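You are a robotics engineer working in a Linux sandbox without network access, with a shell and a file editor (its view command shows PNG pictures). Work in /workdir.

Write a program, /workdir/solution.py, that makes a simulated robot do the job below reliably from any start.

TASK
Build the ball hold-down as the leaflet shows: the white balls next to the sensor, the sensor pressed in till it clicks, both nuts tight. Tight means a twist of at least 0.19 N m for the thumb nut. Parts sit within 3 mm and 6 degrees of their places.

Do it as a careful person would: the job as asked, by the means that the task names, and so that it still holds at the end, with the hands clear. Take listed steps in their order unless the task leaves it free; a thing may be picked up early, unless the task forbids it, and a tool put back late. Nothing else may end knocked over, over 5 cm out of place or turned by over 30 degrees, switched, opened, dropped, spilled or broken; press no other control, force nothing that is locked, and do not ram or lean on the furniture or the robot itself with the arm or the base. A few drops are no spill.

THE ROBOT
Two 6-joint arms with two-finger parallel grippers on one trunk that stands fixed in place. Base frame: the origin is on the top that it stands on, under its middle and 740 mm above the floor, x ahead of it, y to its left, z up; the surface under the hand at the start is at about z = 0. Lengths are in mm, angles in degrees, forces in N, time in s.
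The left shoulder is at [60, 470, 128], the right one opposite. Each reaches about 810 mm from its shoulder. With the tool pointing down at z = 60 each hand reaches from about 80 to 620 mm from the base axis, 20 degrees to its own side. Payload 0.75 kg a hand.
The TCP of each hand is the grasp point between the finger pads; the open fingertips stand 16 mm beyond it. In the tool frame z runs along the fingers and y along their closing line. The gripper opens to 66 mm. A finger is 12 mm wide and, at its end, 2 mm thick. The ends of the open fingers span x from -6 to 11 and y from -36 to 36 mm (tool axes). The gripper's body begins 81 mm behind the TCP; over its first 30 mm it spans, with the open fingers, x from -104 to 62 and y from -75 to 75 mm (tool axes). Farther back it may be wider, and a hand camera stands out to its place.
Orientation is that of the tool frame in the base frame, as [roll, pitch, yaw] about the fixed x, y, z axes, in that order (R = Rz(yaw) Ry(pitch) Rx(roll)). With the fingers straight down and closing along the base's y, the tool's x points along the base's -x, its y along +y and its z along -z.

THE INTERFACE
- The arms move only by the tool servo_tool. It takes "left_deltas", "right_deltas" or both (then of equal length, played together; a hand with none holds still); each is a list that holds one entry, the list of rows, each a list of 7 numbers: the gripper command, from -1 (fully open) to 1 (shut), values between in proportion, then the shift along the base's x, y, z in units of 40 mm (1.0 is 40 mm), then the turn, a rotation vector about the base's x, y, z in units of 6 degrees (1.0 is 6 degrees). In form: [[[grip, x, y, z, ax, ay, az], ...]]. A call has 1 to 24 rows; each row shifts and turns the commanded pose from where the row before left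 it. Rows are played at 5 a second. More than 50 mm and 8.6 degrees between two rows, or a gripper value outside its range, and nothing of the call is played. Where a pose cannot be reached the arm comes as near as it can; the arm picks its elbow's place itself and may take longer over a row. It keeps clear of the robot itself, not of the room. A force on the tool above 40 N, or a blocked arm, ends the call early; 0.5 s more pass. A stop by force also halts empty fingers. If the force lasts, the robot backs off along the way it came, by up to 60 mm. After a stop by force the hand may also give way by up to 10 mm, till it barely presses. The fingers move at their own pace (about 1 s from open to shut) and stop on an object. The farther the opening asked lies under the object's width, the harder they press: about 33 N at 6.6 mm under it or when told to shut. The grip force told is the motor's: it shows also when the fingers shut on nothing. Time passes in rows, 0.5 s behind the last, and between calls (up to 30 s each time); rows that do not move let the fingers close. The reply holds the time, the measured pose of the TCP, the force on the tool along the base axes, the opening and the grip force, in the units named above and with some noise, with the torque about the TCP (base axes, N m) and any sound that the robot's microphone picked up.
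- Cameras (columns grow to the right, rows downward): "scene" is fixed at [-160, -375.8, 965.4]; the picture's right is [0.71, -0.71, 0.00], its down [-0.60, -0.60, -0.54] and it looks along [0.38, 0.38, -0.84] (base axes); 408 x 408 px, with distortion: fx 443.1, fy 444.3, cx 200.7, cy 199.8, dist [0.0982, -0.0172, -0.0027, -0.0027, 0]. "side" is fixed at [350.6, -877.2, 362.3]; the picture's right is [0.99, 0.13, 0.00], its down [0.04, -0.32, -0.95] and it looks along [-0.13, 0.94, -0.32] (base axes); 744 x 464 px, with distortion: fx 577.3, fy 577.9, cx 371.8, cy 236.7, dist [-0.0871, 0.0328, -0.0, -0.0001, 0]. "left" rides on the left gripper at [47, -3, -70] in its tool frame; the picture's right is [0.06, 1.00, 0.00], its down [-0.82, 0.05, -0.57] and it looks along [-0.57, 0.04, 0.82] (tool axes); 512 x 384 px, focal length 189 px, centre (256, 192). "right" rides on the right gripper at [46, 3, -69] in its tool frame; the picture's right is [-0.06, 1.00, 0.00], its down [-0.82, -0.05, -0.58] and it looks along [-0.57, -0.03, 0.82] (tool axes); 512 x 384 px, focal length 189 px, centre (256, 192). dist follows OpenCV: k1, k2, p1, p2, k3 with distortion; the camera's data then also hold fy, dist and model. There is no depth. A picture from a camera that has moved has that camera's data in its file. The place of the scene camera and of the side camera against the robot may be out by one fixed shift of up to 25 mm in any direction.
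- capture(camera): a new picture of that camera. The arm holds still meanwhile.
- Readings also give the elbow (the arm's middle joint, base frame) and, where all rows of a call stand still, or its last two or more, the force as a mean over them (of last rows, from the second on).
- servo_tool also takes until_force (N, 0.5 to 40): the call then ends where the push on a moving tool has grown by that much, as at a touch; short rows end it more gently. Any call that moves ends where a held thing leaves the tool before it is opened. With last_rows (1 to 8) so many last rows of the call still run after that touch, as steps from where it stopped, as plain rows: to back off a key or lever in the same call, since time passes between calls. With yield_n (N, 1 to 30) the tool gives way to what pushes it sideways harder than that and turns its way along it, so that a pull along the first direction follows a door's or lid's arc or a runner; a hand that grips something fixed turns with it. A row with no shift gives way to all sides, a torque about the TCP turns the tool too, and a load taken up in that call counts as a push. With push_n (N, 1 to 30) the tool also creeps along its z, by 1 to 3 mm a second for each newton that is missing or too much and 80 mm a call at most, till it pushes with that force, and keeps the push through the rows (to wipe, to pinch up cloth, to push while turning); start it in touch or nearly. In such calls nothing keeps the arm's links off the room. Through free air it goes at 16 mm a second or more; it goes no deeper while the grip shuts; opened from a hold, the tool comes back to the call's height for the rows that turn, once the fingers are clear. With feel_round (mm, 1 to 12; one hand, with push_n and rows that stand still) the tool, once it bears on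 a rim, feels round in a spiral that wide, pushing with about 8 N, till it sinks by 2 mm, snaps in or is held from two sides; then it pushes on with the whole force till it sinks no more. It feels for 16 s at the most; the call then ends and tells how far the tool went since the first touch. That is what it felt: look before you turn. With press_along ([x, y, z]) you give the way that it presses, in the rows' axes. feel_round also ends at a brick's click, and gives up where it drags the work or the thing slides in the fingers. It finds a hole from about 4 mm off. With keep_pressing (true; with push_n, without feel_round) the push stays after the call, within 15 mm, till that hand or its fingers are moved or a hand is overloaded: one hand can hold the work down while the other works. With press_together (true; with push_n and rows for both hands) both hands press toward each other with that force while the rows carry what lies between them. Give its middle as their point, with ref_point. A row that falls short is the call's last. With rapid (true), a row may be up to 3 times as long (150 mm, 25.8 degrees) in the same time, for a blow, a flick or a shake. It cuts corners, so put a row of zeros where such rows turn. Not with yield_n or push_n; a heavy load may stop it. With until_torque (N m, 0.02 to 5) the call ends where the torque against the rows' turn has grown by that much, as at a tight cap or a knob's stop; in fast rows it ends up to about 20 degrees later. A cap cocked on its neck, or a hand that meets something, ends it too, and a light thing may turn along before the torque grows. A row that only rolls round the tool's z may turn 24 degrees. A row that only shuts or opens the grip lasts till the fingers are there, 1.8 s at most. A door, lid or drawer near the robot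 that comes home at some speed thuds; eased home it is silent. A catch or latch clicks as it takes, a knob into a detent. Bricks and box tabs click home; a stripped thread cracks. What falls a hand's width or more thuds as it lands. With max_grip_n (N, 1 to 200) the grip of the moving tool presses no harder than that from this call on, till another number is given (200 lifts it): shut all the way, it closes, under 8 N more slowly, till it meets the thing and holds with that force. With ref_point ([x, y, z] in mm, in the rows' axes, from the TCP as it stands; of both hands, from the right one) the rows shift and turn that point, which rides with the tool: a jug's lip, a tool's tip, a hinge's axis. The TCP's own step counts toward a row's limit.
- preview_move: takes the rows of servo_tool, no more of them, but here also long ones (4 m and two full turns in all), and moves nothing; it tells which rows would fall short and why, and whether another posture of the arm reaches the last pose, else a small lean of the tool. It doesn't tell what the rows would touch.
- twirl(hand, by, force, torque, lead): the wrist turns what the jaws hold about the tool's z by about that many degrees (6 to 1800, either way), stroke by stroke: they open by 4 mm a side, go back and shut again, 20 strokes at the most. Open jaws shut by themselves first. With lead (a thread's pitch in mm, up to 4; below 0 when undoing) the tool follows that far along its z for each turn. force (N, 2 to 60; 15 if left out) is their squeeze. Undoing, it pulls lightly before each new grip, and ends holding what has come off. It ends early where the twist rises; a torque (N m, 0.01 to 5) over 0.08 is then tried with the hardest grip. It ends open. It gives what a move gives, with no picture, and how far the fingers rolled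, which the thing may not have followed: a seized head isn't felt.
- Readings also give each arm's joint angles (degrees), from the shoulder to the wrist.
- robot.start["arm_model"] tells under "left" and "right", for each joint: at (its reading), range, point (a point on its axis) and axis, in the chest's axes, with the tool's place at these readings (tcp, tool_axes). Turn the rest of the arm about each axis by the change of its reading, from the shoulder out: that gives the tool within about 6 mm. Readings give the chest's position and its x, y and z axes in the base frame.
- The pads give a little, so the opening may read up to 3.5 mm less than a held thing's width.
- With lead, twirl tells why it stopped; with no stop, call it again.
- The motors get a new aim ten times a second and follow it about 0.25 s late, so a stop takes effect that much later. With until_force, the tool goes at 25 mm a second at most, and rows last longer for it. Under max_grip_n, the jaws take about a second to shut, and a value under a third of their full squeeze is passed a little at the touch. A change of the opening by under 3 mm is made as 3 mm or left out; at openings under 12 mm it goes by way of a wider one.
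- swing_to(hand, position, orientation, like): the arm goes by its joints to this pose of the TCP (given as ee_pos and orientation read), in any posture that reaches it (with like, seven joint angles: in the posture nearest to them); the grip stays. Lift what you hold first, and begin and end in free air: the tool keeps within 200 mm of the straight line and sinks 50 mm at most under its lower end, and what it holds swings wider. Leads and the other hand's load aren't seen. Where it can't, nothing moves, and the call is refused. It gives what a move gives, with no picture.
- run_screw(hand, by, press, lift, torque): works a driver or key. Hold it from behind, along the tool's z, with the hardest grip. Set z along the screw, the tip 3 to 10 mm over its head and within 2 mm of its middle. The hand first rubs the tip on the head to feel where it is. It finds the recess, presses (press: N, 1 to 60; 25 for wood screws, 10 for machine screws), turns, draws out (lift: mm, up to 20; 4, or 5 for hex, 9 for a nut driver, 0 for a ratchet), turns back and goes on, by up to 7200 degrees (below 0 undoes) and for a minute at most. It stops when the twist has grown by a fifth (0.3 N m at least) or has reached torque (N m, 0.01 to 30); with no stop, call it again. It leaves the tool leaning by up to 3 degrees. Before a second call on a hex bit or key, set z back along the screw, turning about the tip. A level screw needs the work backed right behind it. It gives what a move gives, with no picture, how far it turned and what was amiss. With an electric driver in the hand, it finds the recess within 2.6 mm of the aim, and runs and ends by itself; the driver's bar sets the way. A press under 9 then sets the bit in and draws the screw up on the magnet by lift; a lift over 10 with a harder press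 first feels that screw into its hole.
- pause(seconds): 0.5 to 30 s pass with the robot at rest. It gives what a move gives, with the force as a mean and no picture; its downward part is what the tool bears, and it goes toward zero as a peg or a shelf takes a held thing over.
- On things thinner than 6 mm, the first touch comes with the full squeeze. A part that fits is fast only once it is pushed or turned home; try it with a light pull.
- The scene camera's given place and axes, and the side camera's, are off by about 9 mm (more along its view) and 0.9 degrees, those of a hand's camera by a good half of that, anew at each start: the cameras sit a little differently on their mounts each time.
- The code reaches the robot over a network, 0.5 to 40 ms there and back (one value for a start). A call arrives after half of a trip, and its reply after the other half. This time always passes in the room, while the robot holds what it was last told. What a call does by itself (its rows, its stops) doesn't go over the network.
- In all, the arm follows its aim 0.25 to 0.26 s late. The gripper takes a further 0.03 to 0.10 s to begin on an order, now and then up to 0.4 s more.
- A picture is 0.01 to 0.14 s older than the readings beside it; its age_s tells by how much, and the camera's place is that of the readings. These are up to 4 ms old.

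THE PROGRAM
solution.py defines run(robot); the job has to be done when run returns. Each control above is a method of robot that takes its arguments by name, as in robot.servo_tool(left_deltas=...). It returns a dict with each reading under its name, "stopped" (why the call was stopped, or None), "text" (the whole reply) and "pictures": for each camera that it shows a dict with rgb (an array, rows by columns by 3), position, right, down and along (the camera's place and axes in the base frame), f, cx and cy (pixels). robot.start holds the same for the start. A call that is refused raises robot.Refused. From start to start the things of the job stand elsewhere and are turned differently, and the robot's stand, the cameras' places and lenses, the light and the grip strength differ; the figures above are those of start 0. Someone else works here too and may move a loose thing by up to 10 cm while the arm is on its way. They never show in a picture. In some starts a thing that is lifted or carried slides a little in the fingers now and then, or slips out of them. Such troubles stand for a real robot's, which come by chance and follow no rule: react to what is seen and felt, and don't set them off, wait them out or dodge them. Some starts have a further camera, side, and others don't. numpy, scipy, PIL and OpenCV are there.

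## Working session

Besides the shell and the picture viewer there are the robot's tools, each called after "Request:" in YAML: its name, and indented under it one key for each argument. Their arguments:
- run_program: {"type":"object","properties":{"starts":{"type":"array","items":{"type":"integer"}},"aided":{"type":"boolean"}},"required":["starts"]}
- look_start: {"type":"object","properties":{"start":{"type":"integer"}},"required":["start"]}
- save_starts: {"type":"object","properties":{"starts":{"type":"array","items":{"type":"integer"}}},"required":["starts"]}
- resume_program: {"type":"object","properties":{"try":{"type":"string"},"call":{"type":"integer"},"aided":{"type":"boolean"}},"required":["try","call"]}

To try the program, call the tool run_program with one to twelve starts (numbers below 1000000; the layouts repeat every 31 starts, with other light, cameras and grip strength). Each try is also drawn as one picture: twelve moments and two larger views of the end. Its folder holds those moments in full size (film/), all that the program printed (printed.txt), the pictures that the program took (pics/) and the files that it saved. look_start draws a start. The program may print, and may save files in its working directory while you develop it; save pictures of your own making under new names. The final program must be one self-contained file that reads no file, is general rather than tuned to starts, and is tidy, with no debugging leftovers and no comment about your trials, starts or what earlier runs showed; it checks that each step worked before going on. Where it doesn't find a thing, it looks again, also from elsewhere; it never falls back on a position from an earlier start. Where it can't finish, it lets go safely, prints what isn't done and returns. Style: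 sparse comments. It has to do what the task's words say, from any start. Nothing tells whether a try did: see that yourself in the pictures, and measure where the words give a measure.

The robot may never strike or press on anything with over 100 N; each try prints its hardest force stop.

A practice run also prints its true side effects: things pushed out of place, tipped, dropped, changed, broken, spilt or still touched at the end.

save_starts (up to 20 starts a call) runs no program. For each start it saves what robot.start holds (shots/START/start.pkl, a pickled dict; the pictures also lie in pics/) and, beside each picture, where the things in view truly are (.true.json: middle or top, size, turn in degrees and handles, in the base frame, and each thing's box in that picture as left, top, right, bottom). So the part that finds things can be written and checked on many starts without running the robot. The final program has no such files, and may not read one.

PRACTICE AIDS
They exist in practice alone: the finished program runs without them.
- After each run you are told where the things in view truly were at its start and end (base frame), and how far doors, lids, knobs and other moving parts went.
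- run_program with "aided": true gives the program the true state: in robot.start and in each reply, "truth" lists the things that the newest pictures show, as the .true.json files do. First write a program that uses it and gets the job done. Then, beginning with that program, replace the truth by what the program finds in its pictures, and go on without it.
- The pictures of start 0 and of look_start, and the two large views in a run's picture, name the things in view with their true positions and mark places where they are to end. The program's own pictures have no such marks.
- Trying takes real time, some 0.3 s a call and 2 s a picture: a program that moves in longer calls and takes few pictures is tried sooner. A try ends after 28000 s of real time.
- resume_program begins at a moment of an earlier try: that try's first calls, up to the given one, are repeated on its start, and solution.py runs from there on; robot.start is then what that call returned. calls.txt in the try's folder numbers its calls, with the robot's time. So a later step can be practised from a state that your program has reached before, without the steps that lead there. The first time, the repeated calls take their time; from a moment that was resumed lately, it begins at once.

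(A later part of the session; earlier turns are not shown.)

```bash
cd /workdir; cat src/m8_job.py
```

```text
# ---------------------------------------------------------------- building the parts in

PLACES = {"cup": HOLES + 5 * UP, "steel": HOLES[:4] - 3 * UP, "white": HOLES[4:] - 3 * UP,
          "sensor": [SOCKET + 10 * UP], "cover": [29 * UP], "nut": STUDS + 32 * UP}
BALL_DROP = 20.
STUD_MOUTH = 36.5


class Fitter(Hands):
    """Takes the held part from above its place into it."""
    sensor_clicked = False

    def take_aim(self, plan, R, height):
        """Looks at the carrier and the held part from just above the goal. Gives the carrier as seen."""
        for lift in (height, height + 45):
            plan.arm.reach(self.room.carrier.world(plan.goal.place) - R @ self.held.p + lift * UP, R, 4.)
            view = plan.arm.capture()
            self.check_hold()
            carrier = self.room.follow_carrier(view, self.held)
            if carrier:
                if self.held.kind not in BALLS:
                    self.inspect_hold(view)
                return carrier
        raise Trouble("the carrier is not where it was")

    def tip_in(self, arm, R, foot, mouth, depth, angle):
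        """Tips the held part so that one edge of its foot dips into a hole, slides it to the wall and rights it."""
        high = np.cross(R[:, 1], UP)
        high *= np.sign(high @ (mouth - arm.shoulder))
        tipped = exp_rot(np.cross(high, UP) * angle) @ R
        start = mouth + 2.5 * high
        arm.reach(start + 6 * UP - tipped @ foot, tipped, 2.5)
        arm.aim(foot, start, 1.)
        path = [arm.meant]
        for p, axes, pace in ((start - 3 * UP, tipped, 3.), (mouth - 2.5 * high - 6 * UP, tipped, 3.),
                              (mouth - 9 * UP, R, 4.), (mouth - (depth + 2) * UP, R, 4.)):
            path += list(arm.paced(arm.straight(path[-1], p - axes @ foot, axes), pace))
        arm.follow(path[1:], touching=True)
        log("in", arm.point(foot) - mouth)  #dev
        return (mouth - arm.point(foot))[2] > .5 * depth

    def work_down(self, arm, R, foot, mouth, depth, circles=0):
        """Lowers the held part from the mouth by about depth. Where it is held up, it circles under a light push."""
        arm.reach(mouth + 3.5 * UP - R @ foot, R, 1.5)
        arm.aim(foot, mouth, .6)
        sunk, stalls = (mouth - arm.point(foot))[2], 0
        p, R = arm.fk(arm.meant)
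        mouth_meant = p + R @ foot + sunk * UP
        trail = [arm.point(foot) - mouth]  #dev
        while sunk < depth - 2.5 and stalls < circles + 2:
            level = mouth_meant - min(max(sunk, -1) + (7 if stalls == 1 else 5), depth + 4) * UP
            path = list(arm.paced(arm.straight(arm.meant, level - R @ foot, R), 3.))
            for a in np.arange(1, 17) * np.pi / 8 if stalls > 1 else []:
                radius = 1.6 * stalls * min(1, a, 6.4 - a)
                turned = turn(2, .4 * DEG * radius * np.sin(2 * a)) @ R
                path.append(arm.ik(level + radius * turn(2, a)[:, 0] - turned @ foot, turned))
            arm.follow(path, touching=True)
            self.check_hold()
            before, sunk = max(sunk, -1), (mouth - arm.point(foot))[2]
            stalls = stalls + 1 if sunk < before + 1.5 else 0
            trail.append(arm.point(foot) - mouth)  #dev
        log("down", self.held.kind, *np.array(trail) @ R * [1, 1, -1])  #dev
        return sunk >= depth - 4.5

    def fit_cup(self, plan, R):
        for angle in np.array([8, 10, 13]) * DEG:
            mouth = self.take_aim(plan, R, 26.).world(at(plan.goal.place, 0))
            if self.tip_in(plan.arm, self.righted(R), self.held.world([0, 0, -17]), mouth, 12., angle):
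                return self.let_go()
        raise Trouble("the cup does not go in")

    def fit_ball(self, plan, R):
        """Lowers the ball until the cup's rim centres it, and lets it slip from the fingers."""
        arm = plan.arm
        over = self.take_aim(plan, R, BALL_DROP + 18).world(plan.goal.place + BALL_DROP * UP)
        arm.reach(over + 4 * UP - R @ self.held.p, R, 2.)
        arm.aim(self.held.p, over, 1.)
        p, R = arm.fk(arm.meant)
        arm.line(p + (over - arm.point(self.held.p) - 2 * UP)[2] * UP, R, 3., touching=True)
        self.check_hold()
        log("drop", arm.point(self.held.p) - over)  #dev
        self.let_go(4.)

    def fit_sensor(self, plan, R):
        arm = plan.arm
        arm.clicked = False
        for _ in range(5):
            mouth = self.take_aim(plan, R, 28.).world(SOCKET)
            if self.work_down(arm, self.righted(R), self.held.world([0, 0, -28]), mouth, 14., 2):
                for push in (15, 22):
                    if not arm.clicked:
                        arm.press(push)
                        log("pressed", push, arm.point(self.held.world([0, 0, -28])) - mouth, arm.clicked)  #dev
                self.sensor_clicked = arm.clicked
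                return self.let_go(7., plan.goal.hover)
        raise Trouble("the sensor does not go in")

    def click_sensor_home(self):
        """Presses on the sensor's top with shut fingers, unless it has clicked already."""
        tips = seat_for("sensor", 0.) + TIPS_BELOW["sensor"] * UP
        for push in (20, 26, 30):
            if self.sensor_clicked:
                break
            top = self.room.carrier.world(SOCKET + 20 * UP)
            stances = {arm: self.stance(arm, top + 4 * UP, fan(YAWS, 0.), tips, 0., ("fitted",), 30.) for arm in self.arms}
            arm = min(self.arms, key=lambda arm: stances[arm][0])
            cost, R = stances[arm]
            if not np.isfinite(cost):
                break
            arm.opening, arm.clicked = OPEN, False
            carrier = self.room.follow_carrier(self.look_from(arm, arm.ik(top + 30 * UP - R @ tips, R)))
            top = carrier.world(SOCKET + 20 * UP) if carrier else top
            arm.grip(4.)
            arm.reach(top + 8 * UP - R @ tips, R)
            arm.aim(tips, top)
            arm.line(top - R @ tips, R, 4., touching=True)
            arm.press(push)
            log("pushed", push, arm.point(tips) - top, arm.clicked)  #dev
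            self.sensor_clicked = arm.clicked
            self.lift(arm, HOVER)
        print("the sensor clicked home" if self.sensor_clicked else "not done: the sensor was not heard to click")

    def fit_cover(self, plan, R):
        for _ in range(5):
            carrier = self.take_aim(plan, R, 32.)
            yaw = Frame(carrier.p, carrier.yaw).facing(Thing("cover", None, R @ self.held.R).yaw).yaw
            R = turn(2, yaw) @ self.held.R.T
            if self.work_down(plan.arm, R, self.held.world([0, 0, -15]), carrier.world(STUD_MOUTH * UP), 20.5, 2):
                return self.let_go(12., plan.goal.hover)
        raise Trouble("the cover does not go onto the studs")

    def fit_nut(self, plan, R):
        for probe in ((0, 0), (0, 0), (1.3, 0), (-1.3, 0), (0, 1.3), (0, -1.3)):
            mouth = self.take_aim(plan, R, 18.).world(at(plan.goal.place, STUD_MOUTH)) + R @ at(probe, 0)
            if self.work_down(plan.arm, self.righted(R), self.held.world([0, 0, -7]), mouth, 10.5):
                return self.let_go(12., plan.goal.hover)
        raise Trouble("the nut does not go onto the stud")


# ---------------------------------------------------------------- the nuts

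ON_AXIS, ON_PADS = np.array([0., 0., 13.]), np.array([2.5, 0., 12.5])
NUT_OPENING = 36.
SEATED_NUT, LOOSE_NUT = PLATE_TOP + 26, PLATE_TOP + 32.5
ROLL_FRICTION = .04
FREE, SNUG, TIGHT, AMPLY_TIGHT = .075, .09, .22, .26


class Screwer(Fitter):
    """Turns a nut down stroke by stroke with the wrist. Twists are in N m."""

    def above(self, arm, p, roll):
        return np.r_[arm.ik(p + ON_AXIS, attitude(0.))[:5], roll]

    def sweep(self, arm, p):
        """The first and the last roll of the longest stroke that this arm has room for round a nut at p."""
        rolls = np.arange(-150, 151, 10) * DEG
        poses = np.array([self.above(arm, p, roll) for roll in rolls])
        clear = self.room.clearance(arm, poses, gripper_cloud(NUT_OPENING), ("plate", "studs", "fitted")) > 5
        clear &= arm.allowed(poses) & arm.allowed(self.above(arm, p + 24 * UP, 0.))
        runs = [run for run in np.split(rolls, np.flatnonzero(np.diff(clear)) + 1) if clear[rolls == run[0]]]
        run = max(runs, key=len, default=[0.])
        return run[0], run[-1]

    def grasp_nut(self, arm, nut, seat):
        """Centres the open fingers on a nut on its stud and shuts them. Keeps the nut's place up to date."""
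        for _ in range(3):
            view = arm.capture()
            self.room.follow_carrier(view)
            seen, fit = fit_standing(view, nut, (12, 8, 5, 3, 2, 1.5), 2.5)
            if fit.support < .45:
                raise Trouble("the nut is not seen on its stud")
            nut.p = view.ground(view.project(seen.p), np.clip(.6 * nut.p[2] + .4 * seen.p[2], SEATED_NUT, LOOSE_NUT))
            R = arm.fk(self.above(arm, nut.p, arm.meant[5]))[1]
            error = arm.point(seat) - nut.p
            if norm(error[:2]) > 3 or abs(error[2]) > 1.7 or arm.pose()[1][2, 2] > -np.cos(1.6 * DEG):
                arm.reach(nut.p - R @ seat, R, 1.7, 12.)
            if norm(error) < 8 and abs(arm.point(seat) - nut.p)[2] < 3:
                break
        arm.aim(seat, nut.p)
        arm.grip(0.)
        if not arm.holds(WIDTH["nut"]):
            raise Trouble("the fingers miss the nut")

    def run_down(self, arm, last):
        """Turns the nut until the stroke ends. Tells whether it went freely all the way."""
        start, width, eased = arm.pose()[0], arm.width, arm.meant[5] + 6 * DEG
        for roll in np.linspace(eased, last, 2 + int((last - eased) / (76 * DEG))):
            free = arm.roll(roll, 8., holding=True, **({} if roll == eased else {"until_torque": .07}))
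            if not free or arm.twist > FREE + ROLL_FRICTION or width - arm.width > 1 or norm(arm.pose()[0] - start) > 5.5:
                return False
        return True

    def draw_up(self, arm):
        """Turns the nut on in small steps, until the fingers have slipped over a ridge. Gives the twist that it took."""
        twists, best, start = [0.], 0., arm.pose()[0]
        while len(twists) < (13 if best > SNUG else 6) and norm(arm.pose()[0] - start) < 4 and arm.holds(WIDTH["nut"]):
            arm.roll(arm.meant[5] + 3 * DEG, holding=True)
            twists.append(arm.twist - ROLL_FRICTION)
            best = max(best, np.mean(twists[-2:]))
            if best > TIGHT and np.mean(twists[-2:]) < best - .07:
                break
        log("twists", *("%.2f" % t for t in twists[1:]), "best %.3f" % best, truths("nut"))  #dev
        return best

    def make_tight(self, arm, nut, roll):
        """Draws the nut up with fresh grips. Gives the greatest twist that it took."""
        best = 0.
        for count in range(6):
            arm.roll(roll + 7 * count * DEG)
            self.grasp_nut(arm, nut, ON_PADS)
            best = max(best, self.draw_up(arm))
            arm.grip(NUT_OPENING)
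            if best < SNUG or best > AMPLY_TIGHT or (best > TIGHT and count >= 2):
                break
        return best

    def screw_down(self, part):
        """Gives the twist that the nut took in the end."""
        nut = part.placed(self.room.carrier)
        sweeps = {arm: self.sweep(arm, at(nut.p, SEATED_NUT)) for arm in self.arms}
        arm = max(self.arms, key=lambda arm: np.ptp(sweeps[arm]) - norm(nut.p - arm.shoulder) / 300)
        first, last = sweeps[arm]
        if last - first < 75 * DEG:
            raise Trouble("there is no room to turn the nut")
        arm.opening = NUT_OPENING
        self.travel(arm, self.above(arm, nut.p + 24 * UP, first))
        nut = part.placed(self.room.carrier) if self.room.follow_carrier(arm.capture()) else nut
        for _ in range(4 + int(20 * np.pi / (last - first))):
            self.grasp_nut(arm, nut, ON_AXIS)
            free = self.run_down(arm, last)
            log("stroke", arm.name, "%.0f..%.0f z %.1f" % (first / DEG, arm.q[5] / DEG, nut.p[2]), arm.point(ON_AXIS) - nut.p, "T %.2f" % arm.twist, arm.width, truths("carrier"))  #dev
            nut.p[2] -= (arm.q[5] - first) / (2 * np.pi)
            part.p[2] = nut.p[2] - PLATE_TOP
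            arm.grip(NUT_OPENING)
            twist = 0. if free else self.make_tight(arm, nut, np.clip(arm.meant[5] - 30 * DEG, first, last - 72 * DEG))
            if twist > SNUG:
                self.lift(arm, HOVER)
                if nut.p[2] > SEATED_NUT + 3.5:
                    raise Trouble("the nut sticks above its seat")
                return twist
            arm.roll(first)
        raise Trouble("the nut does not come down to its seat")


# ---------------------------------------------------------------- the job

class Job(Screwer):
    def vacant(self, kind):
        taken = [thing.p for thing in self.room.fitted if thing.kind == kind]
        return [place for place in PLACES[kind] if all(norm((p - place)[:2]) > 1 for p in taken)]

    def lacking(self, kind):
        return sum(thing.kind == kind for thing in self.room.things) < len(self.vacant(kind))

    def confirm(self, view, kind, place):
        """Counts a part as built in if the picture shows it in its place."""
        part = Thing(kind, np.array(place), np.eye(3))
        self.room.fitted.append(part)
        carrier = self.room.follow_carrier(view)
        seen = carrier and sits_there(view, Thing(kind, carrier.world(place), carrier.R))
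        if not (seen or (kind == "sensor" and self.sensor_clicked)):
            self.room.fitted.remove(part)
        return part in self.room.fitted

    def take_stock(self, kind, near, roll):
        """Finds the carrier and the parts of this kind again, beginning near a point."""
        views = [self.overlook(at(near, 0), 240., roll)]
        self.room.update(views[0])
        views.append(self.find_carrier_again())
        for place in self.vacant(kind):
            self.confirm(views[1], kind, place)
        self.room.update(views[1])
        self.clear_doubts(kind)
        spots = sorted(SEARCH_SPOTS, key=lambda spot: norm(spot - near))
        while self.lacking(kind) and spots:
            if not views:
                views.append(self.overlook(spots.pop(0), 240., roll))
                self.room.update(views[0])
            view = views.pop()
            if kind in DRUMS and self.lacking(kind):
                self.room.suspect(view, kind)
                self.clear_doubts(kind)

    def goals(self, kind):
        wishes = {"cup": dict(ignore=("plate",), tilts=(0, 10, 20, -12)),
                  "sensor": dict(ignore=("plate",), hover=33., tilts=(0, 10, 20, -12)),
                  "cover": dict(ignore=("plate", "fitted"), hover=35., yaws=self.room.carrier.yaw + BOTH_WAYS),
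                  "nut": dict(ignore=("plate", "studs"), hover=24., tilts=(0, 10, 20, -12, -22))}.get(kind, dict(ignore=("plate", "fitted")))
        rise = BALL_DROP * UP * (kind in BALLS)
        return [Goal(self.room.carrier.world(place + rise), place=place, **wishes) for place in self.vacant(kind)]

    def fill(self, kind):
        """Builds in all parts of a kind."""
        install = {"cup": self.fit_cup, "sensor": self.fit_sensor, "cover": self.fit_cover,
                   "nut": self.fit_nut}.get(kind, self.fit_ball)
        upset, rolls = self.lacking(kind), [0., 1.3, -1.3]
        for _ in range(len(PLACES[kind]) + 10):
            try:
                if upset:
                    near = self.busy.pose()[0]
                    self.empty_hand()
                    self.take_stock(kind, near, rolls[0])
                if self.vacant(kind):
                    plan = self.fetch(kind, self.goals(kind))
                    mark("fetched", kind=kind, arm=plan.arm.name, place=plan.goal.place, state=dump_state(self))  #dev
                    install(plan, self.carry(plan))
                    if not self.confirm(plan.arm.capture(), kind, plan.goal.place):
                        raise Trouble("the %s is not seen in its place" % NAMES[kind])
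                if not self.vacant(kind):
                    return
                upset = False
            except Trouble as trouble:
                print(trouble)
                log("TROUBLE", trouble, self.busy.name, self.busy.pose()[0], self.busy.width, self.busy.reply["stopped"])  #dev
                mark("trouble", text=str(trouble), state=dump_state(self))  #dev
                upset, rolls = True, rolls[isinstance(trouble, DeadEnd):]
                if not rolls:
                    break
        raise Trouble("gave up on the %s" % NAMES[kind])

    def tighten(self, nut):
        for _ in range(4):
            try:
                twist = self.screw_down(nut)
                print("a nut took a twist of %.2f N m" % twist)
                if twist > TIGHT:
                    return True
            except Trouble as trouble:
                print(trouble)
                log("TROUBLE", trouble, self.busy.name, self.busy.pose()[0], self.busy.width, self.busy.reply["stopped"])  #dev
                self.busy.grip(NUT_OPENING)
                self.lift(self.busy, HOVER)
                self.find_carrier_again()
        return False

    def tighten_nuts(self):
        if not all([self.tighten(thing) for thing in self.room.fitted[::-1] if thing.kind == "nut"]):
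            raise Trouble("a nut did not take the full twist")

    def steps(self):
        return [("finding the carrier", self.set_up),
                ("the cups", partial(self.fill, "cup")),
                ("the steel balls", partial(self.fill, "steel")),
                ("the white balls", partial(self.fill, "white")),
                ("the sensor", partial(self.fill, "sensor")),
                ("pressing the sensor home", self.click_sensor_home),
                ("the cover", partial(self.fill, "cover")),
                ("the nuts", partial(self.fill, "nut")),
                ("tightening the nuts", self.tighten_nuts)]

    def stand_clear(self):
        self.empty_hand()
        for arm in sorted(self.arms, key=lambda arm: arm is not self.busy):
            self.travel(arm, self.home(arm))


def run(robot):
    job = Job(robot)
    steps = job.steps()
    try:
        while steps:
            steps[0][1]()
            mark("state", kind=steps[0][0], state=dump_state(job))  #dev
            log(steps[0][0], truths("carrier"))  #dev
            steps.pop(0)
    except Exception as trouble:
        print(trouble)
        _tb.print_exc() if not isinstance(trouble, Trouble) else None  #dev
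    try:
        job.stand_clear()
    except Exception as trouble:
        print("not done: standing clear,", trouble)
    print("not done: " + ", ".join(name for name, _ in steps) if steps else "all steps gone through")
```

```bash
cd /workdir; cat src/m5_plan.py src/m6_setup.py
```

```text
# ---------------------------------------------------------------- keeping clear

LEAFLET_HALF_WIDTH, LEAFLET_SLOPE = 225., .3
TABLE = grid((-40, 580), (-560, 560), TRAY_TOP, CHART_STEP)
FAR_CORNER = grid((520, 720), (430, 520), 0, CHART_STEP)
BOX_MIDDLE, BOX_HALF, BOX_TOP = 470., 125., 90.


def gripper_cloud(opening):
    points = []
    for depth in (0, 6, 13, 22, 32, 44, 58, 76):
        for y in np.linspace(opening / 2, opening / 2 + 2.5 + .5 * depth, 2 if depth < 30 else 4):
            for x in np.linspace(-4 - .17 * depth, 9 + .2 * depth, 2 if depth < 13 else 3):
                points += [[x, y, FINGERTIP - depth], [x, -y, FINGERTIP - depth]]
    camera = lattice([40, 62], [-22, 0, 22], [-80, -62])
    body = lattice(np.linspace(-104, 62, 7), np.linspace(-75, 75, 7), [-81])
    back = lattice(np.linspace(-120, 62, 6), [-70, -25, 25, 70], [-120, -155])
    back = back[(abs(back[:, 1]) > 50) | (back[:, 0] < -100) | (back[:, 0] > 50)]
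    return np.vstack([points, camera, body, back, ring(45, -215, 8)])


def post_distance(X, xy, radius, top):
    return np.hypot(np.maximum(norm(X[..., :2] - xy[:2]) - radius, 0), np.maximum(X[..., 2] - top, 0))


def block_distance(X, frame, half_length, half_width, top):
    flat = np.maximum(abs(frame.local(X)[..., :2]) - [half_length, half_width], 0)
    return np.hypot(norm(flat), np.maximum(X[..., 2] - top, 0))


def trunk_distance(X):
    lean = np.clip(X[..., 2] - 130, 0, None) * .3
    pole = np.hypot(X[..., 0] + lean, X[..., 1]) - 24
    posts = (0, 53, 46), (0, 42, 112), (470, 80, 150), (-470, 80, 150)
    return np.min([pole] + [post_distance(X, np.array([60 * (y != 0), y]), r, top) for y, r, top in posts], axis=0)


def leaflet_distance(X, leaflet):
    x, y, z = np.moveaxis(leaflet.local(X), -1, 0)
    gaps = np.stack([(LEAFLET_SLOPE * z - x) * .95, abs(y) - LEAFLET_HALF_WIDTH, z - 380], -1)
    return np.where((gaps > 0).any(-1), norm(np.maximum(gaps, 0)), gaps.max(-1))


class Room:
    """What stands on the table, as far as it is known."""

    def __init__(self):
        self.leaflet = Frame(np.array([400., 0., 0.]), 0.)
        self.carrier = None
        self.tray = None
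        self.box_fronts = {1: 520., -1: 520.}
        self.brown = np.zeros(TABLE.shape[:2], np.float32)
        self.things = []
        self.fitted = []
        self.surveyed = False

    def distance(self, X, ignore=()):
        """The least distance from each set of points (the last axis but one) to anything."""
        flat = X.reshape(-1, 3)
        d = np.minimum(trunk_distance(flat), leaflet_distance(flat, self.leaflet))
        for side, front in self.box_fronts.items():
            box = Frame(np.array([front + BOX_HALF, side * BOX_MIDDLE, 0]))
            d = np.minimum(d, block_distance(flat, box, BOX_HALF, BOX_HALF, BOX_TOP))
        low = flat[:, 2] < 110
        near = flat[low]
        if len(near):
            gaps = [d[low]] + [near[:, 2] * (20 if "table" in ignore else 1)]
            posts = [post for thing in self.things if thing not in ignore for post in thing.posts()]
            if self.carrier and "plate" not in ignore:
                gaps.append(block_distance(near, self.carrier, 106, 53, PLATE_TOP))
                gaps.append(block_distance(near, Frame(self.carrier.world(SOCKET), self.carrier.yaw), 19, 17, PLATE_TOP))
            if self.carrier and "studs" not in ignore:
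                posts += [(stud, r, top) for stud in self.carrier.world(STUDS) for r, top in ((8, 39), (3, STUD_TOP))]
            if "fitted" not in ignore:
                posts += [post for thing in self.fitted for post in thing.placed(self.carrier).posts()]
            if self.tray and "tray" not in ignore:
                gaps.append(block_distance(near, self.tray, *TRAY, TRAY_TOP))
            lower, upper = near.min(0)[:2] - 60, near.max(0)[:2] + 60
            gaps += [post_distance(near, *post) for post in posts if ((post[0][:2] > lower) & (post[0][:2] < upper)).all()]
            d[low] = np.min(gaps, axis=0)
        return d.reshape(X.shape[:-1]).min(-1)

    def clearance(self, arm, q, cloud, ignore=()):
        """How near the arm comes to anything. What is ignored is so only for the fingertips."""
        p, R = arm.fk(q)
        X = p[..., None, :] + cloud @ flip(R)
        wrist = p - arm.hand * R[..., 2]
        elbow = arm.shoulder + arm.upper * (turn(2, q[..., 0]) @ turn(1, q[..., 1] + arm.crank))[..., 2]
        forearm = wrist[..., None, :] + np.linspace(0, .6, 5)[:, None] * (elbow - wrist)[..., None, :]
        tips = cloud[:, 2] > -30
        return np.minimum(np.minimum(self.distance(X[..., tips, :], ignore), self.distance(X[..., ~tips, :]) - 3),
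                          self.distance(forearm) - 40)

    def route(self, arm, goal, cloud, margin=22.):
        """A path through the joints' space that lifts or draws in as much as it needs to."""
        t = np.linspace(0, 1, 33)[:, None]
        ends = self.clearance(arm, np.array([arm.q, goal]), cloud)
        wanted = np.minimum(margin, np.minimum(ends[0] - 2 + 100 * t[:, 0], ends[1] - 2 + 100 * (1 - t[:, 0])))
        best = -np.inf, None
        for shoulder, elbow in ((0, 0), (-5, 0), (-10, 0), (-18, 5), (-25, 25), (-32, 15), (-40, 45), (-15, -10)):
            bump = np.clip(np.minimum(t, 1 - t) * 4, 0, 1)
            progress = np.clip((t - .12) / .76, 0, 1) if shoulder else t
            lift = np.array([0, shoulder, elbow, 0, -(shoulder + elbow) / 2, 0]) * DEG
            path = arm.meant + progress * (goal - arm.meant) + np.sin(bump * np.pi / 2) * lift
            span = np.sort([arm.q, goal], axis=0)
            path = np.clip(path, np.minimum(arm.limits[:, 0] + arm.offset, span[0]),
                           np.maximum(arm.limits[:, 1] + arm.offset, span[1]))
            shortfall = (self.clearance(arm, path, cloud) - wanted).min()
            if shortfall > best[0]:
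                best = shortfall, path
            if shortfall >= 0:
                break
        if best[0] < 6 - margin:
            raise Trouble("no clear way for the %s arm" % arm.name)
        return best[1]

    def open_table(self, view, with_carrier=False):
        """A test for the places where this view can show loose parts."""
        def usable(X):
            C, local = self.leaflet.local(view.C), self.leaflet.local(X)
            ahead, behind = LEAFLET_SLOPE * C[2] - C[0], local[..., 0] - LEAFLET_SLOPE * local[..., 2] + 8
            share = ahead / np.maximum(ahead + behind, 1)
            screened = (behind > 0) & (abs(C[1] + share * (local[..., 1] - C[1])) < LEAFLET_HALF_WIDTH)
            covered = np.zeros(X.shape[:-1], bool)
            for z in () if with_carrier else (0, PLATE_TOP):
                x, y, _ = np.moveaxis(self.carrier.local(view.C + (X - view.C) * (view.C[2] - z) / (view.C[2] - X[..., 2:])), -1, 0)
                covered |= ((abs(x) < 112) & (abs(y) < 59)) | ((abs(x - 128) < 23) & (abs(y) < 23))
            bases = np.min([norm(X[..., :2] - [60, y]) - 75 for y in (-470, 470)] + [norm(X[..., :2]) - 58], axis=0)
            on_table = (X[..., 0] > -110) & (X[..., 0] < 680) & (abs(X[..., 1]) < 585)
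            return on_table & ~screened & ~covered & (bases > 0)
        return usable

    def follow_carrier(self, view, held=None, reach=25.):
        """The carrier as this picture shows it, or None if it is not within reach of where it was."""
        seen = reach <= 25 and locate_carrier(view, self.carrier, self.fitted, held, .62)
        if not seen:
            rough = spot_plate(view)[1]
            frames = [Frame(frame.world([shift, 0, 0]), frame.yaw) for shift in range(-56, 57, 14)
                      for frame in ([self.carrier, rough.facing(self.carrier.yaw)] if rough else [self.carrier])]
            fits = [locate_carrier(view, frame, self.fitted, held, .45) for frame in frames
                    if norm(frame.origin - self.carrier.origin) < reach]
            seen = max(filter(None, fits), key=lambda fit: fit.score, default=None)
        if seen:
            self.carrier = Frame(at(seen.p, PLATE_TOP), seen.yaw)
        return seen

    def forget(self, thing):
        self.things = [other for other in self.things if other is not thing]

    def others(self, thing=None):
        return [other for other in self.things if other is not thing] + [part.placed(self.carrier) for part in self.fitted]

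    def on_tray(self, p):
        return bool(self.tray) and bool((abs(self.tray.local(p)[:2]) < TRAY).all())

    def follow_tray(self, view):
        (top, seen), (foot, _) = view.chart(view.warm, TABLE), view.chart(view.warm, TABLE * [1, 1, 0])
        seen &= self.open_table(view)(TABLE) & (view.slant(TABLE) < 1.3)
        change = .6 * seen * ((np.minimum(top, foot) > .2) - self.brown)
        self.brown += change
        if abs(change).sum() > 40:
            score, frame = best_match(self.brown, TABLE, tray_pattern, np.arange(0, 180, 3) * DEG)
            self.tray = Frame(at(frame.origin, 0), frame.yaw) if score > .2 else None

    def follow_boxes(self, view):
        """The table's far corners count as taken up by boxes, from where the bare table is seen to end."""
        for side in self.box_fronts:
            X = FAR_CORNER * [1, side, 1]
            (light, seen), (warm, _) = view.chart(view.light, X), view.chart(view.warm, X)
            seen &= view.slant(X) < 2.2
            bare = (seen & (abs(warm) < .12) & (light < 1.3)).sum(1) > .7 * np.maximum(seen.sum(1), X.shape[1] / 2)
            self.box_fronts[side] = max(self.box_fronts[side], X[0, 0, 0] + CHART_STEP * (np.cumprod(bare).sum() - 2))

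    def update(self, view):
        """Brings the loose parts in line with a picture. One that turns up after the first survey may have fallen there."""
        usable = self.open_table(view)
        self.follow_tray(view)
        self.follow_boxes(view)
        plain_things = [thing for thing in self.things if not (thing.stray or thing.doubtful)]
        found = detect(view, usable, plain_things, self.tray)

        def plain(X):
            return view.sees(X) & (view.slant(X) < 1.1) & usable(X)

        def apart(a, b):
            return norm(view.ground(view.project(b.p), a.p[2]) - a.p)

        for known in plain_things:
            match = min((thing for thing in found if thing.kind == known.kind), key=lambda thing: apart(known, thing), default=None)
            if match and apart(known, match) < 18:
                found.remove(match)
                known.trust = min(known.trust + 1, 3)
                if match.seen_from < 1.3 * known.seen_from or apart(known, match) > 8:
                    known.p, known.R, known.seen_from = match.p, match.R, match.seen_from
            elif plain(known.p + ring(20)).all():
                known.trust -= 1
                if known.trust <= 0:
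                    self.things.remove(known)
        odd = [thing for thing in self.things if thing.stray or thing.doubtful]
        self.things += [replace(thing, doubtful=self.surveyed and thing.kind in DRUMS)
                        for thing in found if all(apart(other, thing) > 20 for other in odd)]

    def suspect(self, view, kind):
        """Notes what might be parts of this kind that lie in an odd way or place."""
        for p in blots(view, kind, self.open_table(view, True), self.others()):
            raised = view.ground(view.project(p), PLATE_TOP + 12)
            p = raised if (abs(self.carrier.local(raised)[:2]) < [106, 53]).all() else p
            thing = find_stray([view], kind, p, self.others())
            if thing:
                self.things.append(replace(thing, p=view.ground(view.project(thing.p), p[2]), doubtful=True))

    def admit(self, thing):
        """Enters a stray in place of what was thought to be there. Near the table's or the tray's top, it rests on that."""
        height, level = rest_height(thing.kind, thing.lean), TRAY_TOP * self.on_tray(thing.p)
        thing.p = at(thing.p, level + height) if thing.p[2] - height < level + 9 else thing.p
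        self.things = [other for other in self.things if norm((other.p - thing.p)[:2]) > 14] + [thing]

# ---------------------------------------------------------------- getting to know the place

SEARCH_SPOTS = lattice([80, 240, 400, 560], np.linspace(-475, 475, 6), [0])


class Bench:
    """The two arms and what they have seen."""

    def __init__(self, robot):
        self.arms = [Arm(robot, "left"), Arm(robot, "right")]
        self.room = Room()
        self.busy = None

    def home(self, arm):
        p = np.array([270., 450 * arm.side, 260.])
        return arm.ik(p, attitude(-arm.side * np.pi / 2))

    def travel(self, arm, goal, load=None):
        if self.busy not in (None, arm):
            self.travel(self.busy, self.home(self.busy))
        self.busy = arm
        cloud = gripper_cloud(arm.opening)
        cloud = cloud if load is None else np.vstack([cloud, load])
        for _ in range(3):
            if arm.follow(arm.paced(self.room.route(arm, goal, cloud))):
                return
            if load is not None:
                break
        raise Trouble("the %s arm was stopped on its way" % arm.name)

    def lift(self, arm, height):
        p, R = arm.pose()
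        for share in (1., .6, .3):
            if arm.allowed(arm.ik(p + share * height * UP, R)):
                return arm.line(p + share * height * UP, R)

    def look_from(self, arm, q):
        self.travel(arm, q)
        return arm.capture()

    def survey(self, arm, x):
        views = []
        for y in (450, 310, 170, 40):
            q = arm.ik(np.array([x, y * arm.side, 260.]), attitude(-arm.side * np.pi / 2))
            if arm.allowed(q):
                views.append(self.look_from(arm, q))
        return views

    def viewpoints(self, arm, target, distances):
        """Joint angles with which the hand's camera has the target in plain view."""
        yaw, tilt, side, distance = lattice(np.arange(-90, 91, 30), [-15, 5, 25], [-18, 0, 18], distances).T
        R = attitude(arm.bearing(target) + yaw * DEG, tilt * DEG, side * DEG)
        offset = arm.mount[0] + distance[:, None] * [-.12, 0, 1]
        q = arm.ik(target - np.einsum("nij,nj->ni", R, offset), R)
        q = q[arm.allowed(q)]
        return q[self.room.clearance(arm, q, gripper_cloud(OPEN)) > 45] if len(q) else q

    def varied_views(self, arm, target, count):
        q, chosen = self.viewpoints(arm, target, [200, 290]), []
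        while len(chosen) < min(count, len(q)):
            spread = norm((q[:, None] - np.array(chosen or [q.mean(0)])) * [1, 2, 1.5, 1.5, 1.5, .6])
            chosen.append(q[spread.min(1).argmax()])
        return [self.look_from(arm, q) for q in sorted(chosen, key=lambda q: q[5] * arm.side)]

    def overlook(self, target, distance, roll=0.):
        """A picture of the target from as straight above as may be; failing that, from where the hand is."""
        choices = []
        for arm in self.arms:
            for q in self.viewpoints(arm, target, [distance]):
                tilt = np.arccos(-arm.fk(q)[1][2, 2])
                choices.append((tilt + .15 * abs(q[5] - roll) + .25 * (arm is not self.busy), arm, q))
        if not choices:
            return self.busy.capture()
        _, arm, q = min(choices, key=lambda choice: choice[0])
        arm.opening = OPEN
        return self.look_from(arm, q)

    def find_carrier_again(self):
        """Gives a picture of the carrier from above."""
        for distance, roll in ((220., 0.), (220., .5), (290., 1.), (290., -1.), (220., -.5)):
            before = self.room.carrier.origin
            view = self.overlook(before, distance, roll)
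            if self.room.follow_carrier(view, reach=160.) and norm(self.room.carrier.origin - before) < 20:
                return view
        raise Trouble("the carrier is not in sight")

    def get_bearings(self, x):
        """Looks over the table and calibrates both arms on the carrier. Gives the pictures, if they agree."""
        left, right = self.arms
        self.travel(left, self.home(left))
        views = self.survey(right, x) + self.survey(left, x)
        score, carrier = max(map(spot_plate, views), key=lambda found: found[0])
        if score < .1:
            return None
        self.room.carrier = carrier
        foot = max(self.room.leaflet.origin[0], carrier.world(rectangle(106, 53))[:, 0].max() + 20)
        self.room.leaflet = Frame(np.array([foot, 0., 0.]))
        for arm in self.arms:
            views += self.varied_views(arm, carrier.origin, 7)
        frames = [spot_plate(view)[1] for view in views]
        sightings = [frame and plate_sighting(view, frame.facing(carrier.yaw)) for view, frame in zip(views, frames)]
        sightings = [sighting for sighting in sightings if sighting]
        if min(sum(sighting[0].arm is arm for sighting in sightings) for arm in self.arms) < 3:
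            return None
        corrections, self.room.carrier, misfit = calibrate(self.arms, sightings, carrier)
        log("cal", len(misfit), np.percentile(misfit, [50, 85, 100]))  #dev
        if np.percentile(misfit, 85) > 3:
            return None
        for arm, correction in zip(self.arms, corrections):
            arm.recalibrate(correction)
        return views

    def set_up(self):
        views = self.get_bearings(270.) or self.get_bearings(230.) or self.get_bearings(290.)
        if not views:
            raise Trouble("the carrier is not seen well enough")
        for view in views:
            view.place()
        self.room.carrier = toward_bracket(self.room.carrier, views)
        self.room.leaflet = spot_leaflet(views, self.room.carrier) or self.room.leaflet
        for view in views:
            self.room.follow_tray(view)
        for view in views:
            self.room.update(view)
        self.room.surveyed = True
```

```bash
cd /workdir; cat src/m3_parts.py
```

```text
# ---------------------------------------------------------------- the parts

BALL_RADIUS, ON_TRAY = 12.5, 23.
MIRRORED_RIM = .6
BALLS = ("steel", "white")
NAMES = {"cup": "cup", "steel": "steel ball", "white": "white ball", "sensor": "sensor", "cover": "cover", "nut": "nut"}
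WIDTH = {"cup": 39.7, "steel": 25., "white": 25., "nut": 25.7, "sensor": 25.8, "cover": 14.}


def drum(radius, bottom, top):
    return np.vstack([ring(radius, bottom, 48), ring(radius, top, 48)])


# Outlines in each part's own frame: z up as it is built in, the origin where it is gripped.
OUTLINES = {"cup": [drum(19.85, -5, 5), ring(12.9, 5, 48)],
            "nut": [drum(12.22, -3, 7), ring(3.3, 7, 24)],
            "sensor": [np.vstack([drum(13, -9.5, 8.1), ring(11.3, 9.8, 48)]), ring(5.7, 9.8, 32)],
            "cover": [np.vstack([lattice([-30, 30], [-4.8, 4.8], [-10, 9.8]), lattice([-27.8, 27.8], [-4.8, 4.8], [12]),
                                 lattice([-27.8, 27.8], [-7, 7], [-10, 9.8])]),
                      np.vstack([rectangle(106, 42, -15), rectangle(106, 42, -10)])]}
NOSE = drum(9.5, -28, -10)
HEIGHT = {"cup": 17., "nut": 7., "sensor": 28., "cover": 15., "steel": BALL_RADIUS, "white": BALL_RADIUS}
BULK = {"cup": np.vstack([ring(20, 5, 12), ring(20, -5, 12), ring(15.5, -17, 12)]),
        "nut": np.vstack([ring(13, 7, 8), ring(13, -3, 8), ring(8, -7, 8)]),
        "sensor": np.vstack([ring(13, 10, 8), ring(13, -10, 8), ring(9, -28, 6)]),
        "cover": np.vstack([rectangle(106, 42, -15), rectangle(80, 20, -15), rectangle(50, 1, -15)]),
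        **dict.fromkeys(BALLS, lattice(*[[-9, 9]] * 3))}
DRUMS = {"cup": [(19.85, -5, 5), (15.5, -17, -5)], "nut": [(12.8, -3, 7), (8, -7, -3)],
         "sensor": [(13, -9.5, 9.8), (9.5, -28, -9.5)]}
LYING, INVERTED = np.pi / 2, np.pi


def leaning(yaw, lean):
    return turn(2, yaw) @ turn(1, -lean)


def rest_height(kind, lean):
    if kind not in DRUMS:
        return HEIGHT[kind]
    return max(radius * abs(np.sin(lean)) - end * np.cos(lean) for radius, *ends in DRUMS[kind] for end in ends)


@dataclass(eq=False)
class Thing:
    """A part with its pose. One that is not upright has its foot along its yaw.

    A stray has been measured from two sides; of a doubtful one it is not known which way up it is.
    """
    kind: str
    p: np.ndarray
    R: np.ndarray
    score: float = 0.
    trust: int = 1
    seen_from: float = np.inf
    stray: bool = False
    doubtful: bool = False

    @property
    def lean(self):
        return np.arccos(np.clip(self.R[2, 2], -1, 1))

    @property
    def upright(self):
        return self.R[2, 2] > .9

    @property
    def yaw(self):
        axis = self.R[:, 0] if abs(self.R[2, 2]) > .9 else -self.R[:, 2]
        return np.arctan2(axis[1], axis[0])

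    def world(self, local):
        return self.p + np.asarray(local, float) @ self.R.T

    def placed(self, frame):
        return Thing(self.kind, frame.world(self.p), turn(2, frame.yaw) @ self.R)

    def posts(self):
        if self.kind == "cover":
            return ([(p, 9, p[2] + 12) for p in self.world(lattice([-24, -12, 0, 12, 24], [0], [0]))] +
                    [(p, 23, p[2]) for p in self.world(lattice(np.linspace(-85, 85, 6), [-21, 21], [-11]))])
        if self.kind in BALLS:
            return [(self.p, BALL_RADIUS, self.p[2] + BALL_RADIUS)]
        posts, sine = [], np.sin(self.lean)
        for radius, bottom, top in DRUMS[self.kind][:1 if self.upright else 2]:
            middle, half = self.world([0, 0, (bottom + top) / 2]), (top - bottom) / 2
            posts.append((middle, np.hypot(radius, half * sine), middle[2] + radius * sine + half * abs(self.R[2, 2])))
        return posts


def facing_ring(view, p, radius, count=24):
    across = np.linalg.svd((p - view.C)[None])[2][[1, 2, 0]]
    return p + ring(radius, 0, count) @ across


def outline_of(view, kind, p, R):
    if kind in BALLS:
        radius = BALL_RADIUS - MIRRORED_RIM * (kind == "steel")
        shrink = (radius / norm(p - view.C)) ** 2
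        return [view.project(facing_ring(view, p - shrink * (p - view.C), radius * np.sqrt(1 - shrink), 48))]
    outlines = [view.project(p + outline @ R.T) for outline in OUTLINES[kind]]
    if kind == "sensor" and (view.C - p) @ R[:, 2] < .5 * norm(view.C - p):
        outlines[1][:] = np.nan
    return outlines


def features_of(view, kind):
    """For each of a part's outlines, an image that is higher inside it and the least fall at its edge."""
    if kind == "cup":
        return [(-view.red, .05), (view.red, .05)]
    if kind == "nut":
        return [(np.minimum(view.warm, .3), .04), (-view.light, .04)]
    if kind == "sensor":
        return [(view.red, .1), (-view.light, .1)]
    if kind == "white":
        return [(view.light, .1)]
    if kind == "steel":
        return [(-cv2.morphologyEx(view.light, cv2.MORPH_OPEN, disc(3.5, 1)) - view.warm, .04)]
    return [(-np.maximum(view.light, .6), .06), (view.light, .03)]


def outside_of(corners, margin=1.5):
    """A test for the pixels that lie clear of the hull of these ones."""
    hull = cv2.convexHull(np.nan_to_num(corners).astype(np.float32))
    return lambda uv: np.array([cv2.pointPolygonTest(hull, tuple(p), True) < -margin for p in uv.tolist()], bool)


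def fit_thing(view, thing, posed, prior, spans, outlines=2):
    """The thing as posed(x) fits it to the picture, and that fit."""
    nose_first = thing.kind == "sensor" and (view.C - thing.p) @ thing.R[:, 2] < 0
    fit = fit_outlines(view, lambda x: outline_of(view, thing.kind, *posed(x)), features_of(view, thing.kind)[:outlines],
                       prior, spans, [outside_of(view.project(thing.world(NOSE)))] if nose_first else [])
    p, R = posed(fit.x)
    return Thing(thing.kind, p, R, fit.support, seen_from=norm(p - view.C)), fit


def fit_standing(view, thing, spans=(6, 4, 2.5, 1.5), height=.01, outlines=2):
    return fit_thing(view, thing, lambda x: (thing.p + x[:3], turn(2, x[3]) @ thing.R), [6, 6, height, .3], spans, outlines)


def peaks(chart, X, least, apart):
    top = (chart > least) & (chart == cv2.dilate(chart, np.ones((apart, apart), np.uint8)))
    return X[top][np.argsort(-chart[top])]


def disc(radius, step):
    r = np.arange(-int(radius / step), int(radius / step) + 1) * step
    return (np.hypot(r[:, None], r) <= radius).astype(np.uint8)


def ends_show(view, sensor):
    """Above zero where the picture has the streaky steel nose, or the cap's dark dot, as this lying pose has them."""
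    out = (view.C - sensor.p) @ sensor.R
    angles, depths = lattice(np.arctan2(out[1], out[0]) + np.linspace(-1.1, 1.1, 9), np.arange(-26, -11, 2)).T
    nose = sensor.world(np.c_[9 * np.cos(angles), 9 * np.sin(angles), depths])
    clear = outside_of(view.project(sensor.world(OUTLINES["sensor"][0])), 1)
    nose = nose[view.sees(nose) & (out[2] < 0 or clear(view.project(nose)))]
    signs = [-1.]
    if len(nose) > 8:
        signs.append(np.log(view.read(view.light, nose) + .1).std() - 2 * (view.read(view.warm, nose) > .3).mean() - .14)
    if out[2] > .3 * norm(out):
        dot, cap = (np.median(view.read(view.light, sensor.world(ring(radius, 9.8)))) for radius in (3.5, 8.5))
        signs.append(.35 - .5 * dot / (cap + .01))
    return max(signs)


def end_for_end(thing):
    return replace(thing, R=turn(2, np.pi) @ thing.R)


def collar_shows(view, nut):
    """Whether a close picture has the rings of the collar on a nut's upper face."""
    shades = [view.read(view.light, nut.world(ring(radius, 7, 32))) for radius in np.arange(5.5, 10.1, .75)]
    return np.log(np.array(shades) + .05).std(0).mean() > .055


def looks_like(view, thing):
    """Checks the colours inside a fitted outline."""
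    def round_it(image, *radii):
        return np.concatenate([view.read(image, facing_ring(view, thing.p, r)) for r in radii])

    light, warm = round_it(view.light, 4, 7, 9), round_it(view.warm, 4, 7, 9)
    if thing.kind == "cup":
        return np.percentile(view.read(view.warm, thing.world(ring(16.5, 5))), 75) < -.2
    if thing.kind == "white":
        outside = np.median(round_it(view.light, 16))
        return np.percentile(light, 15) > 1.25 * outside and abs(np.median(warm)) < .13
    if thing.kind == "steel":
        rim, outside = np.percentile(round_it(view.light, 9.5, 10.5), 35), np.median(round_it(view.light, 17))
        gleam = round_it(view.light, 0, 1.5, 3, 4.5, 6).max()
        return .2 < rim < .85 * outside and gleam > 1.5 * rim and abs(np.median(warm)) < .13 and light.mean() < 1.3 and outside > .6
    if thing.kind == "nut":
        face, hole = thing.world(ring(8, 7)), view.read(view.light, thing.world(ring(1, 7))).min()
        return np.percentile(view.read(view.warm, face), 25) > .2 and hole < .9 * np.median(view.read(view.light, face))
    if thing.kind == "sensor" and thing.upright:
        face, dot = thing.world(ring(8.5, 9.8)), np.median(view.read(view.light, thing.world(ring(4, 9.8))))
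        return np.percentile(view.read(view.warm, face), 25) > .3 and dot < .6 * np.median(view.read(view.light, face))
    if thing.kind == "sensor":
        back = thing.world(lattice([12], [-5, 0, 5], [-6, -3, 0, 3, 6]))
        yellow = (view.read(view.warm, back) > .31) & (view.read(view.light, back) > .9)
        return yellow.mean() > .5 and ends_show(view, thing) > max(0., ends_show(view, end_for_end(thing)))
    pane = thing.world(rectangle(60, 34, -12))
    pane = view.read(view.light, pane[view.sees(pane)])
    bar = view.read(view.light, thing.world(lattice([-20, -10, 0, 10, 20], [-4, 0, 4], [-6, 0, 6])))
    return np.percentile(bar, 60) < .6 and len(pane) > 8 and np.percentile(pane, 30) > .7


def sensor_guesses(view, p):
    """A yellow body at p: standing, or lying with the nose where the picture is not bare table."""
    rough = blur(abs(view.light - cv2.medianBlur(np.clip(view.light * 90, 0, 255).astype(np.uint8), 31) / np.float32(90)), 1)
    rough *= view.warm < .25
    nose = lattice([-5, 0, 5], [-6, -3, 0, 3, 6], [-24, -21, -18, -15])
    lying = [Thing("sensor", p, leaning(yaw, LYING)) for yaw in np.arange(0, 360, 10) * DEG]
    best = max(lying, key=lambda thing: view.read(rough, thing.world(nose)).mean())
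    return [best, end_for_end(best), Thing("sensor", view.ground(view.project(p), HEIGHT["sensor"]), np.eye(3))]


def ground_below(view, step):
    reach = min(1.25 * view.C[2], 420) * np.array([-1, 1])
    return grid(view.C[0] + reach, view.C[1] + reach, 13, step)


def guesses(view, usable):
    """Rough poses of what might be parts."""
    step = 2.
    X = ground_below(view, step)
    (light, seen), (warm, _) = view.chart(view.light, X), view.chart(view.warm, X)
    seen &= (view.slant(X) < 1.25) & usable(X)

    def spread(chart, size):
        return blur((chart * seen).astype(np.float32), size / step) / (blur(seen.astype(np.float32), size / step) + .02)

    def at_height(p, z):
        return view.ground(view.project(p), z)

    r = norm(lattice(*[np.arange(-28, 29, step)] * 2))
    rim = weights([((r > 14) & (r < 20), 1.), (r < 11, -.6), ((r > 22) & (r < 28), -.4)])
    blue = cv2.filter2D(np.clip(-view.chart(view.red, X)[0], 0, .8) * seen, -1, rim) * (spread(warm, 10) < -.15)
    found = [Thing("cup", at_height(p, 22) - 5 * UP, np.eye(3)) for p in peaks(blue, X, .1, 11)]
    found += [Thing("white", p, np.eye(3)) for p in
              peaks((spread(light * (abs(warm) < .15), 6) - spread(light, 20)) * seen, X, .2, 9)]
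    gleam = (spread(light, 1.5) - spread(light, 6)) * (spread(np.minimum(light, 1), 7) < .95 * spread(np.minimum(light, 1.2), 25))
    found += [Thing("steel", p, np.eye(3)) for p in peaks(gleam * seen * (abs(spread(warm, 3)) < .15), X, .05, 5)]

    for p in peaks((spread(warm, 7) - .7 * spread(warm, 22)) * seen, X, .12, 7):
        found += [Thing("nut", at_height(p, 12) - 5 * UP, np.eye(3))]
        if view.read(view.warm, facing_ring(view, p, 5)).mean() > .4:
            found += sensor_guesses(view, p)

    dark = cv2.morphologyEx(((light < .55) & (abs(warm) < .2) & seen).astype(np.uint8), cv2.MORPH_CLOSE, disc(4, step))
    dark = cv2.morphologyEx(dark, cv2.MORPH_OPEN, disc(3, step))
    count, labels = cv2.connectedComponents(dark)
    for points in (X[labels == i][:, :2] for i in range(1, count)):
        if 450 < len(points) * step ** 2 < 3200:
            middle, sides, angle = cv2.minAreaRect(points.astype(np.float32))
            if 50 < max(sides) < 100:
                found.append(Thing("cover", at_height(at(middle, 13), 15), turn(2, (angle + 90 * (sides[1] > sides[0])) * DEG)))
    return found


def settled(view, ball, tray):
    """The ball, moved along its line of sight onto the tray or the table."""
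    uv = view.project(ball.p)
    raised = tray and (abs(tray.local(view.ground(uv, 18.))[:2]) < TRAY + 5).all()
    return replace(ball, p=view.ground(uv, ON_TRAY if raised else BALL_RADIUS))


def detect(view, usable, known, tray):
    """The loose parts in a picture."""
    things = []
    for guess in guesses(view, usable) + [t for t in known if view.sees(t.p) and view.slant(t.p) < 1.25 and usable(t.p)]:
        if guess.kind in BALLS:
            guess = settled(view, fit_standing(view, settled(view, guess, tray), (8, 5, 3))[0], tray)
        thing, fit = fit_standing(view, guess, height=.01 if guess.kind in BALLS else 2.)
        least = .75 if thing.kind == "sensor" else .6
        if fit.seen[0] > .55 * fit.total[0] and fit.support > least and looks_like(view, thing):
            things.append(replace(thing, p=view.ground(view.project(thing.p), guess.p[2])))
    kept = []
    for thing in sorted(things, key=lambda t: t.score + .2 * (t.kind == "sensor"), reverse=True):
        apart = [norm(view.ground(view.project(X), thing.p[2]) - thing.p) for k in kept
                 for X in ([k.p, k.world([0, 0, -19])] if k.kind == "sensor" else [k.p])]
        if min(apart, default=99) > 16:
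            kept.append(thing)
    return kept


def locate_carrier(view, carrier, fitted, held, least):
    """The carrier as this picture shows it, as a Thing, or None if it is not near the given frame."""
    marks = [thing for thing in fitted if thing.kind in ("cup", "sensor", "cover")]
    covers = [thing for thing in marks if thing.kind == "cover"]
    empty = [i for i, hole in enumerate(HOLES) if all(norm((thing.p - hole)[:2]) > 5 for thing in marks)]
    edge = np.vstack([PLATE[0]] + [cover.world(OUTLINES["cover"][1]) for cover in covers])
    parts = [edge, BRACKET] + [PLATE[1 + i] for i in empty] + [t.world(OUTLINES[t.kind][0]) for t in marks]
    features = [(view.light, .05)] + [(-view.light, .05)] * (1 + len(empty))
    features += [(blur(-view.red, .8), .02) if covers and t.kind == "cup" else features_of(view, t.kind)[0] for t in marks]
    screens = [outside_of(view.project(carrier.world(cover.world(OUTLINES["cover"][0] * .8))), 0) for cover in covers]
    if held:
        p, R = view.tool
        solid = OUTLINES["cover"][0] if held.kind == "cover" else BULK[held.kind]
        screens.append(outside_of(view.project(p + held.world(solid) @ R.T), 5))

    def placed(x):
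        return Thing("carrier", carrier.origin + x[:3], turn(2, carrier.yaw + x[3]))

    fit = fit_outlines(view, lambda x: [view.project(placed(x).world(part)) for part in parts], features,
                       [4, 4, 1.5, .03], (10, 6, 3, 2.2), screens)
    mark("plate", x=fit.x, support=fit.support, matched=fit.matched, seen=fit.seen)  #dev
    plain = fit.support > least and fit.matched.sum() > 60
    return replace(placed(fit.x), score=fit.matched.sum() * fit.support) if plain else None


def sits_there(view, part):
    """Whether the picture shows a built-in part at this pose."""
    if part.kind in BALLS:
        inside = np.vstack([facing_ring(view, part.p + 4 * UP, radius) for radius in (1, 2.5, 4, 5.5)])
        middle, bright = np.percentile(view.read(view.light + .7 * view.red, inside), [50, 75])
        mark("sits", kind=part.kind, middle=middle, bright=bright)  #dev
        return view.sees(inside).all() and bright > .42 and (middle > 1.3) == (part.kind == "white")
    found, fit = fit_standing(view, part, (8, 5, 3, 2, 1.5), 2.5, 1 if part.kind == "cover" else 2)
    off = at(view.ground(view.project(found.p), part.p[2]), found.p[2]) - part.p
    mark("sits", kind=part.kind, off=off, support=fit.support, exposure=fit.exposure)  #dev
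    proud = 6 if part.kind in ("cover", "nut") else 3
    return fit.support > .5 and fit.exposure > .3 and norm(off[:2]) < 3.5 and -7 < off[2] < proud
```

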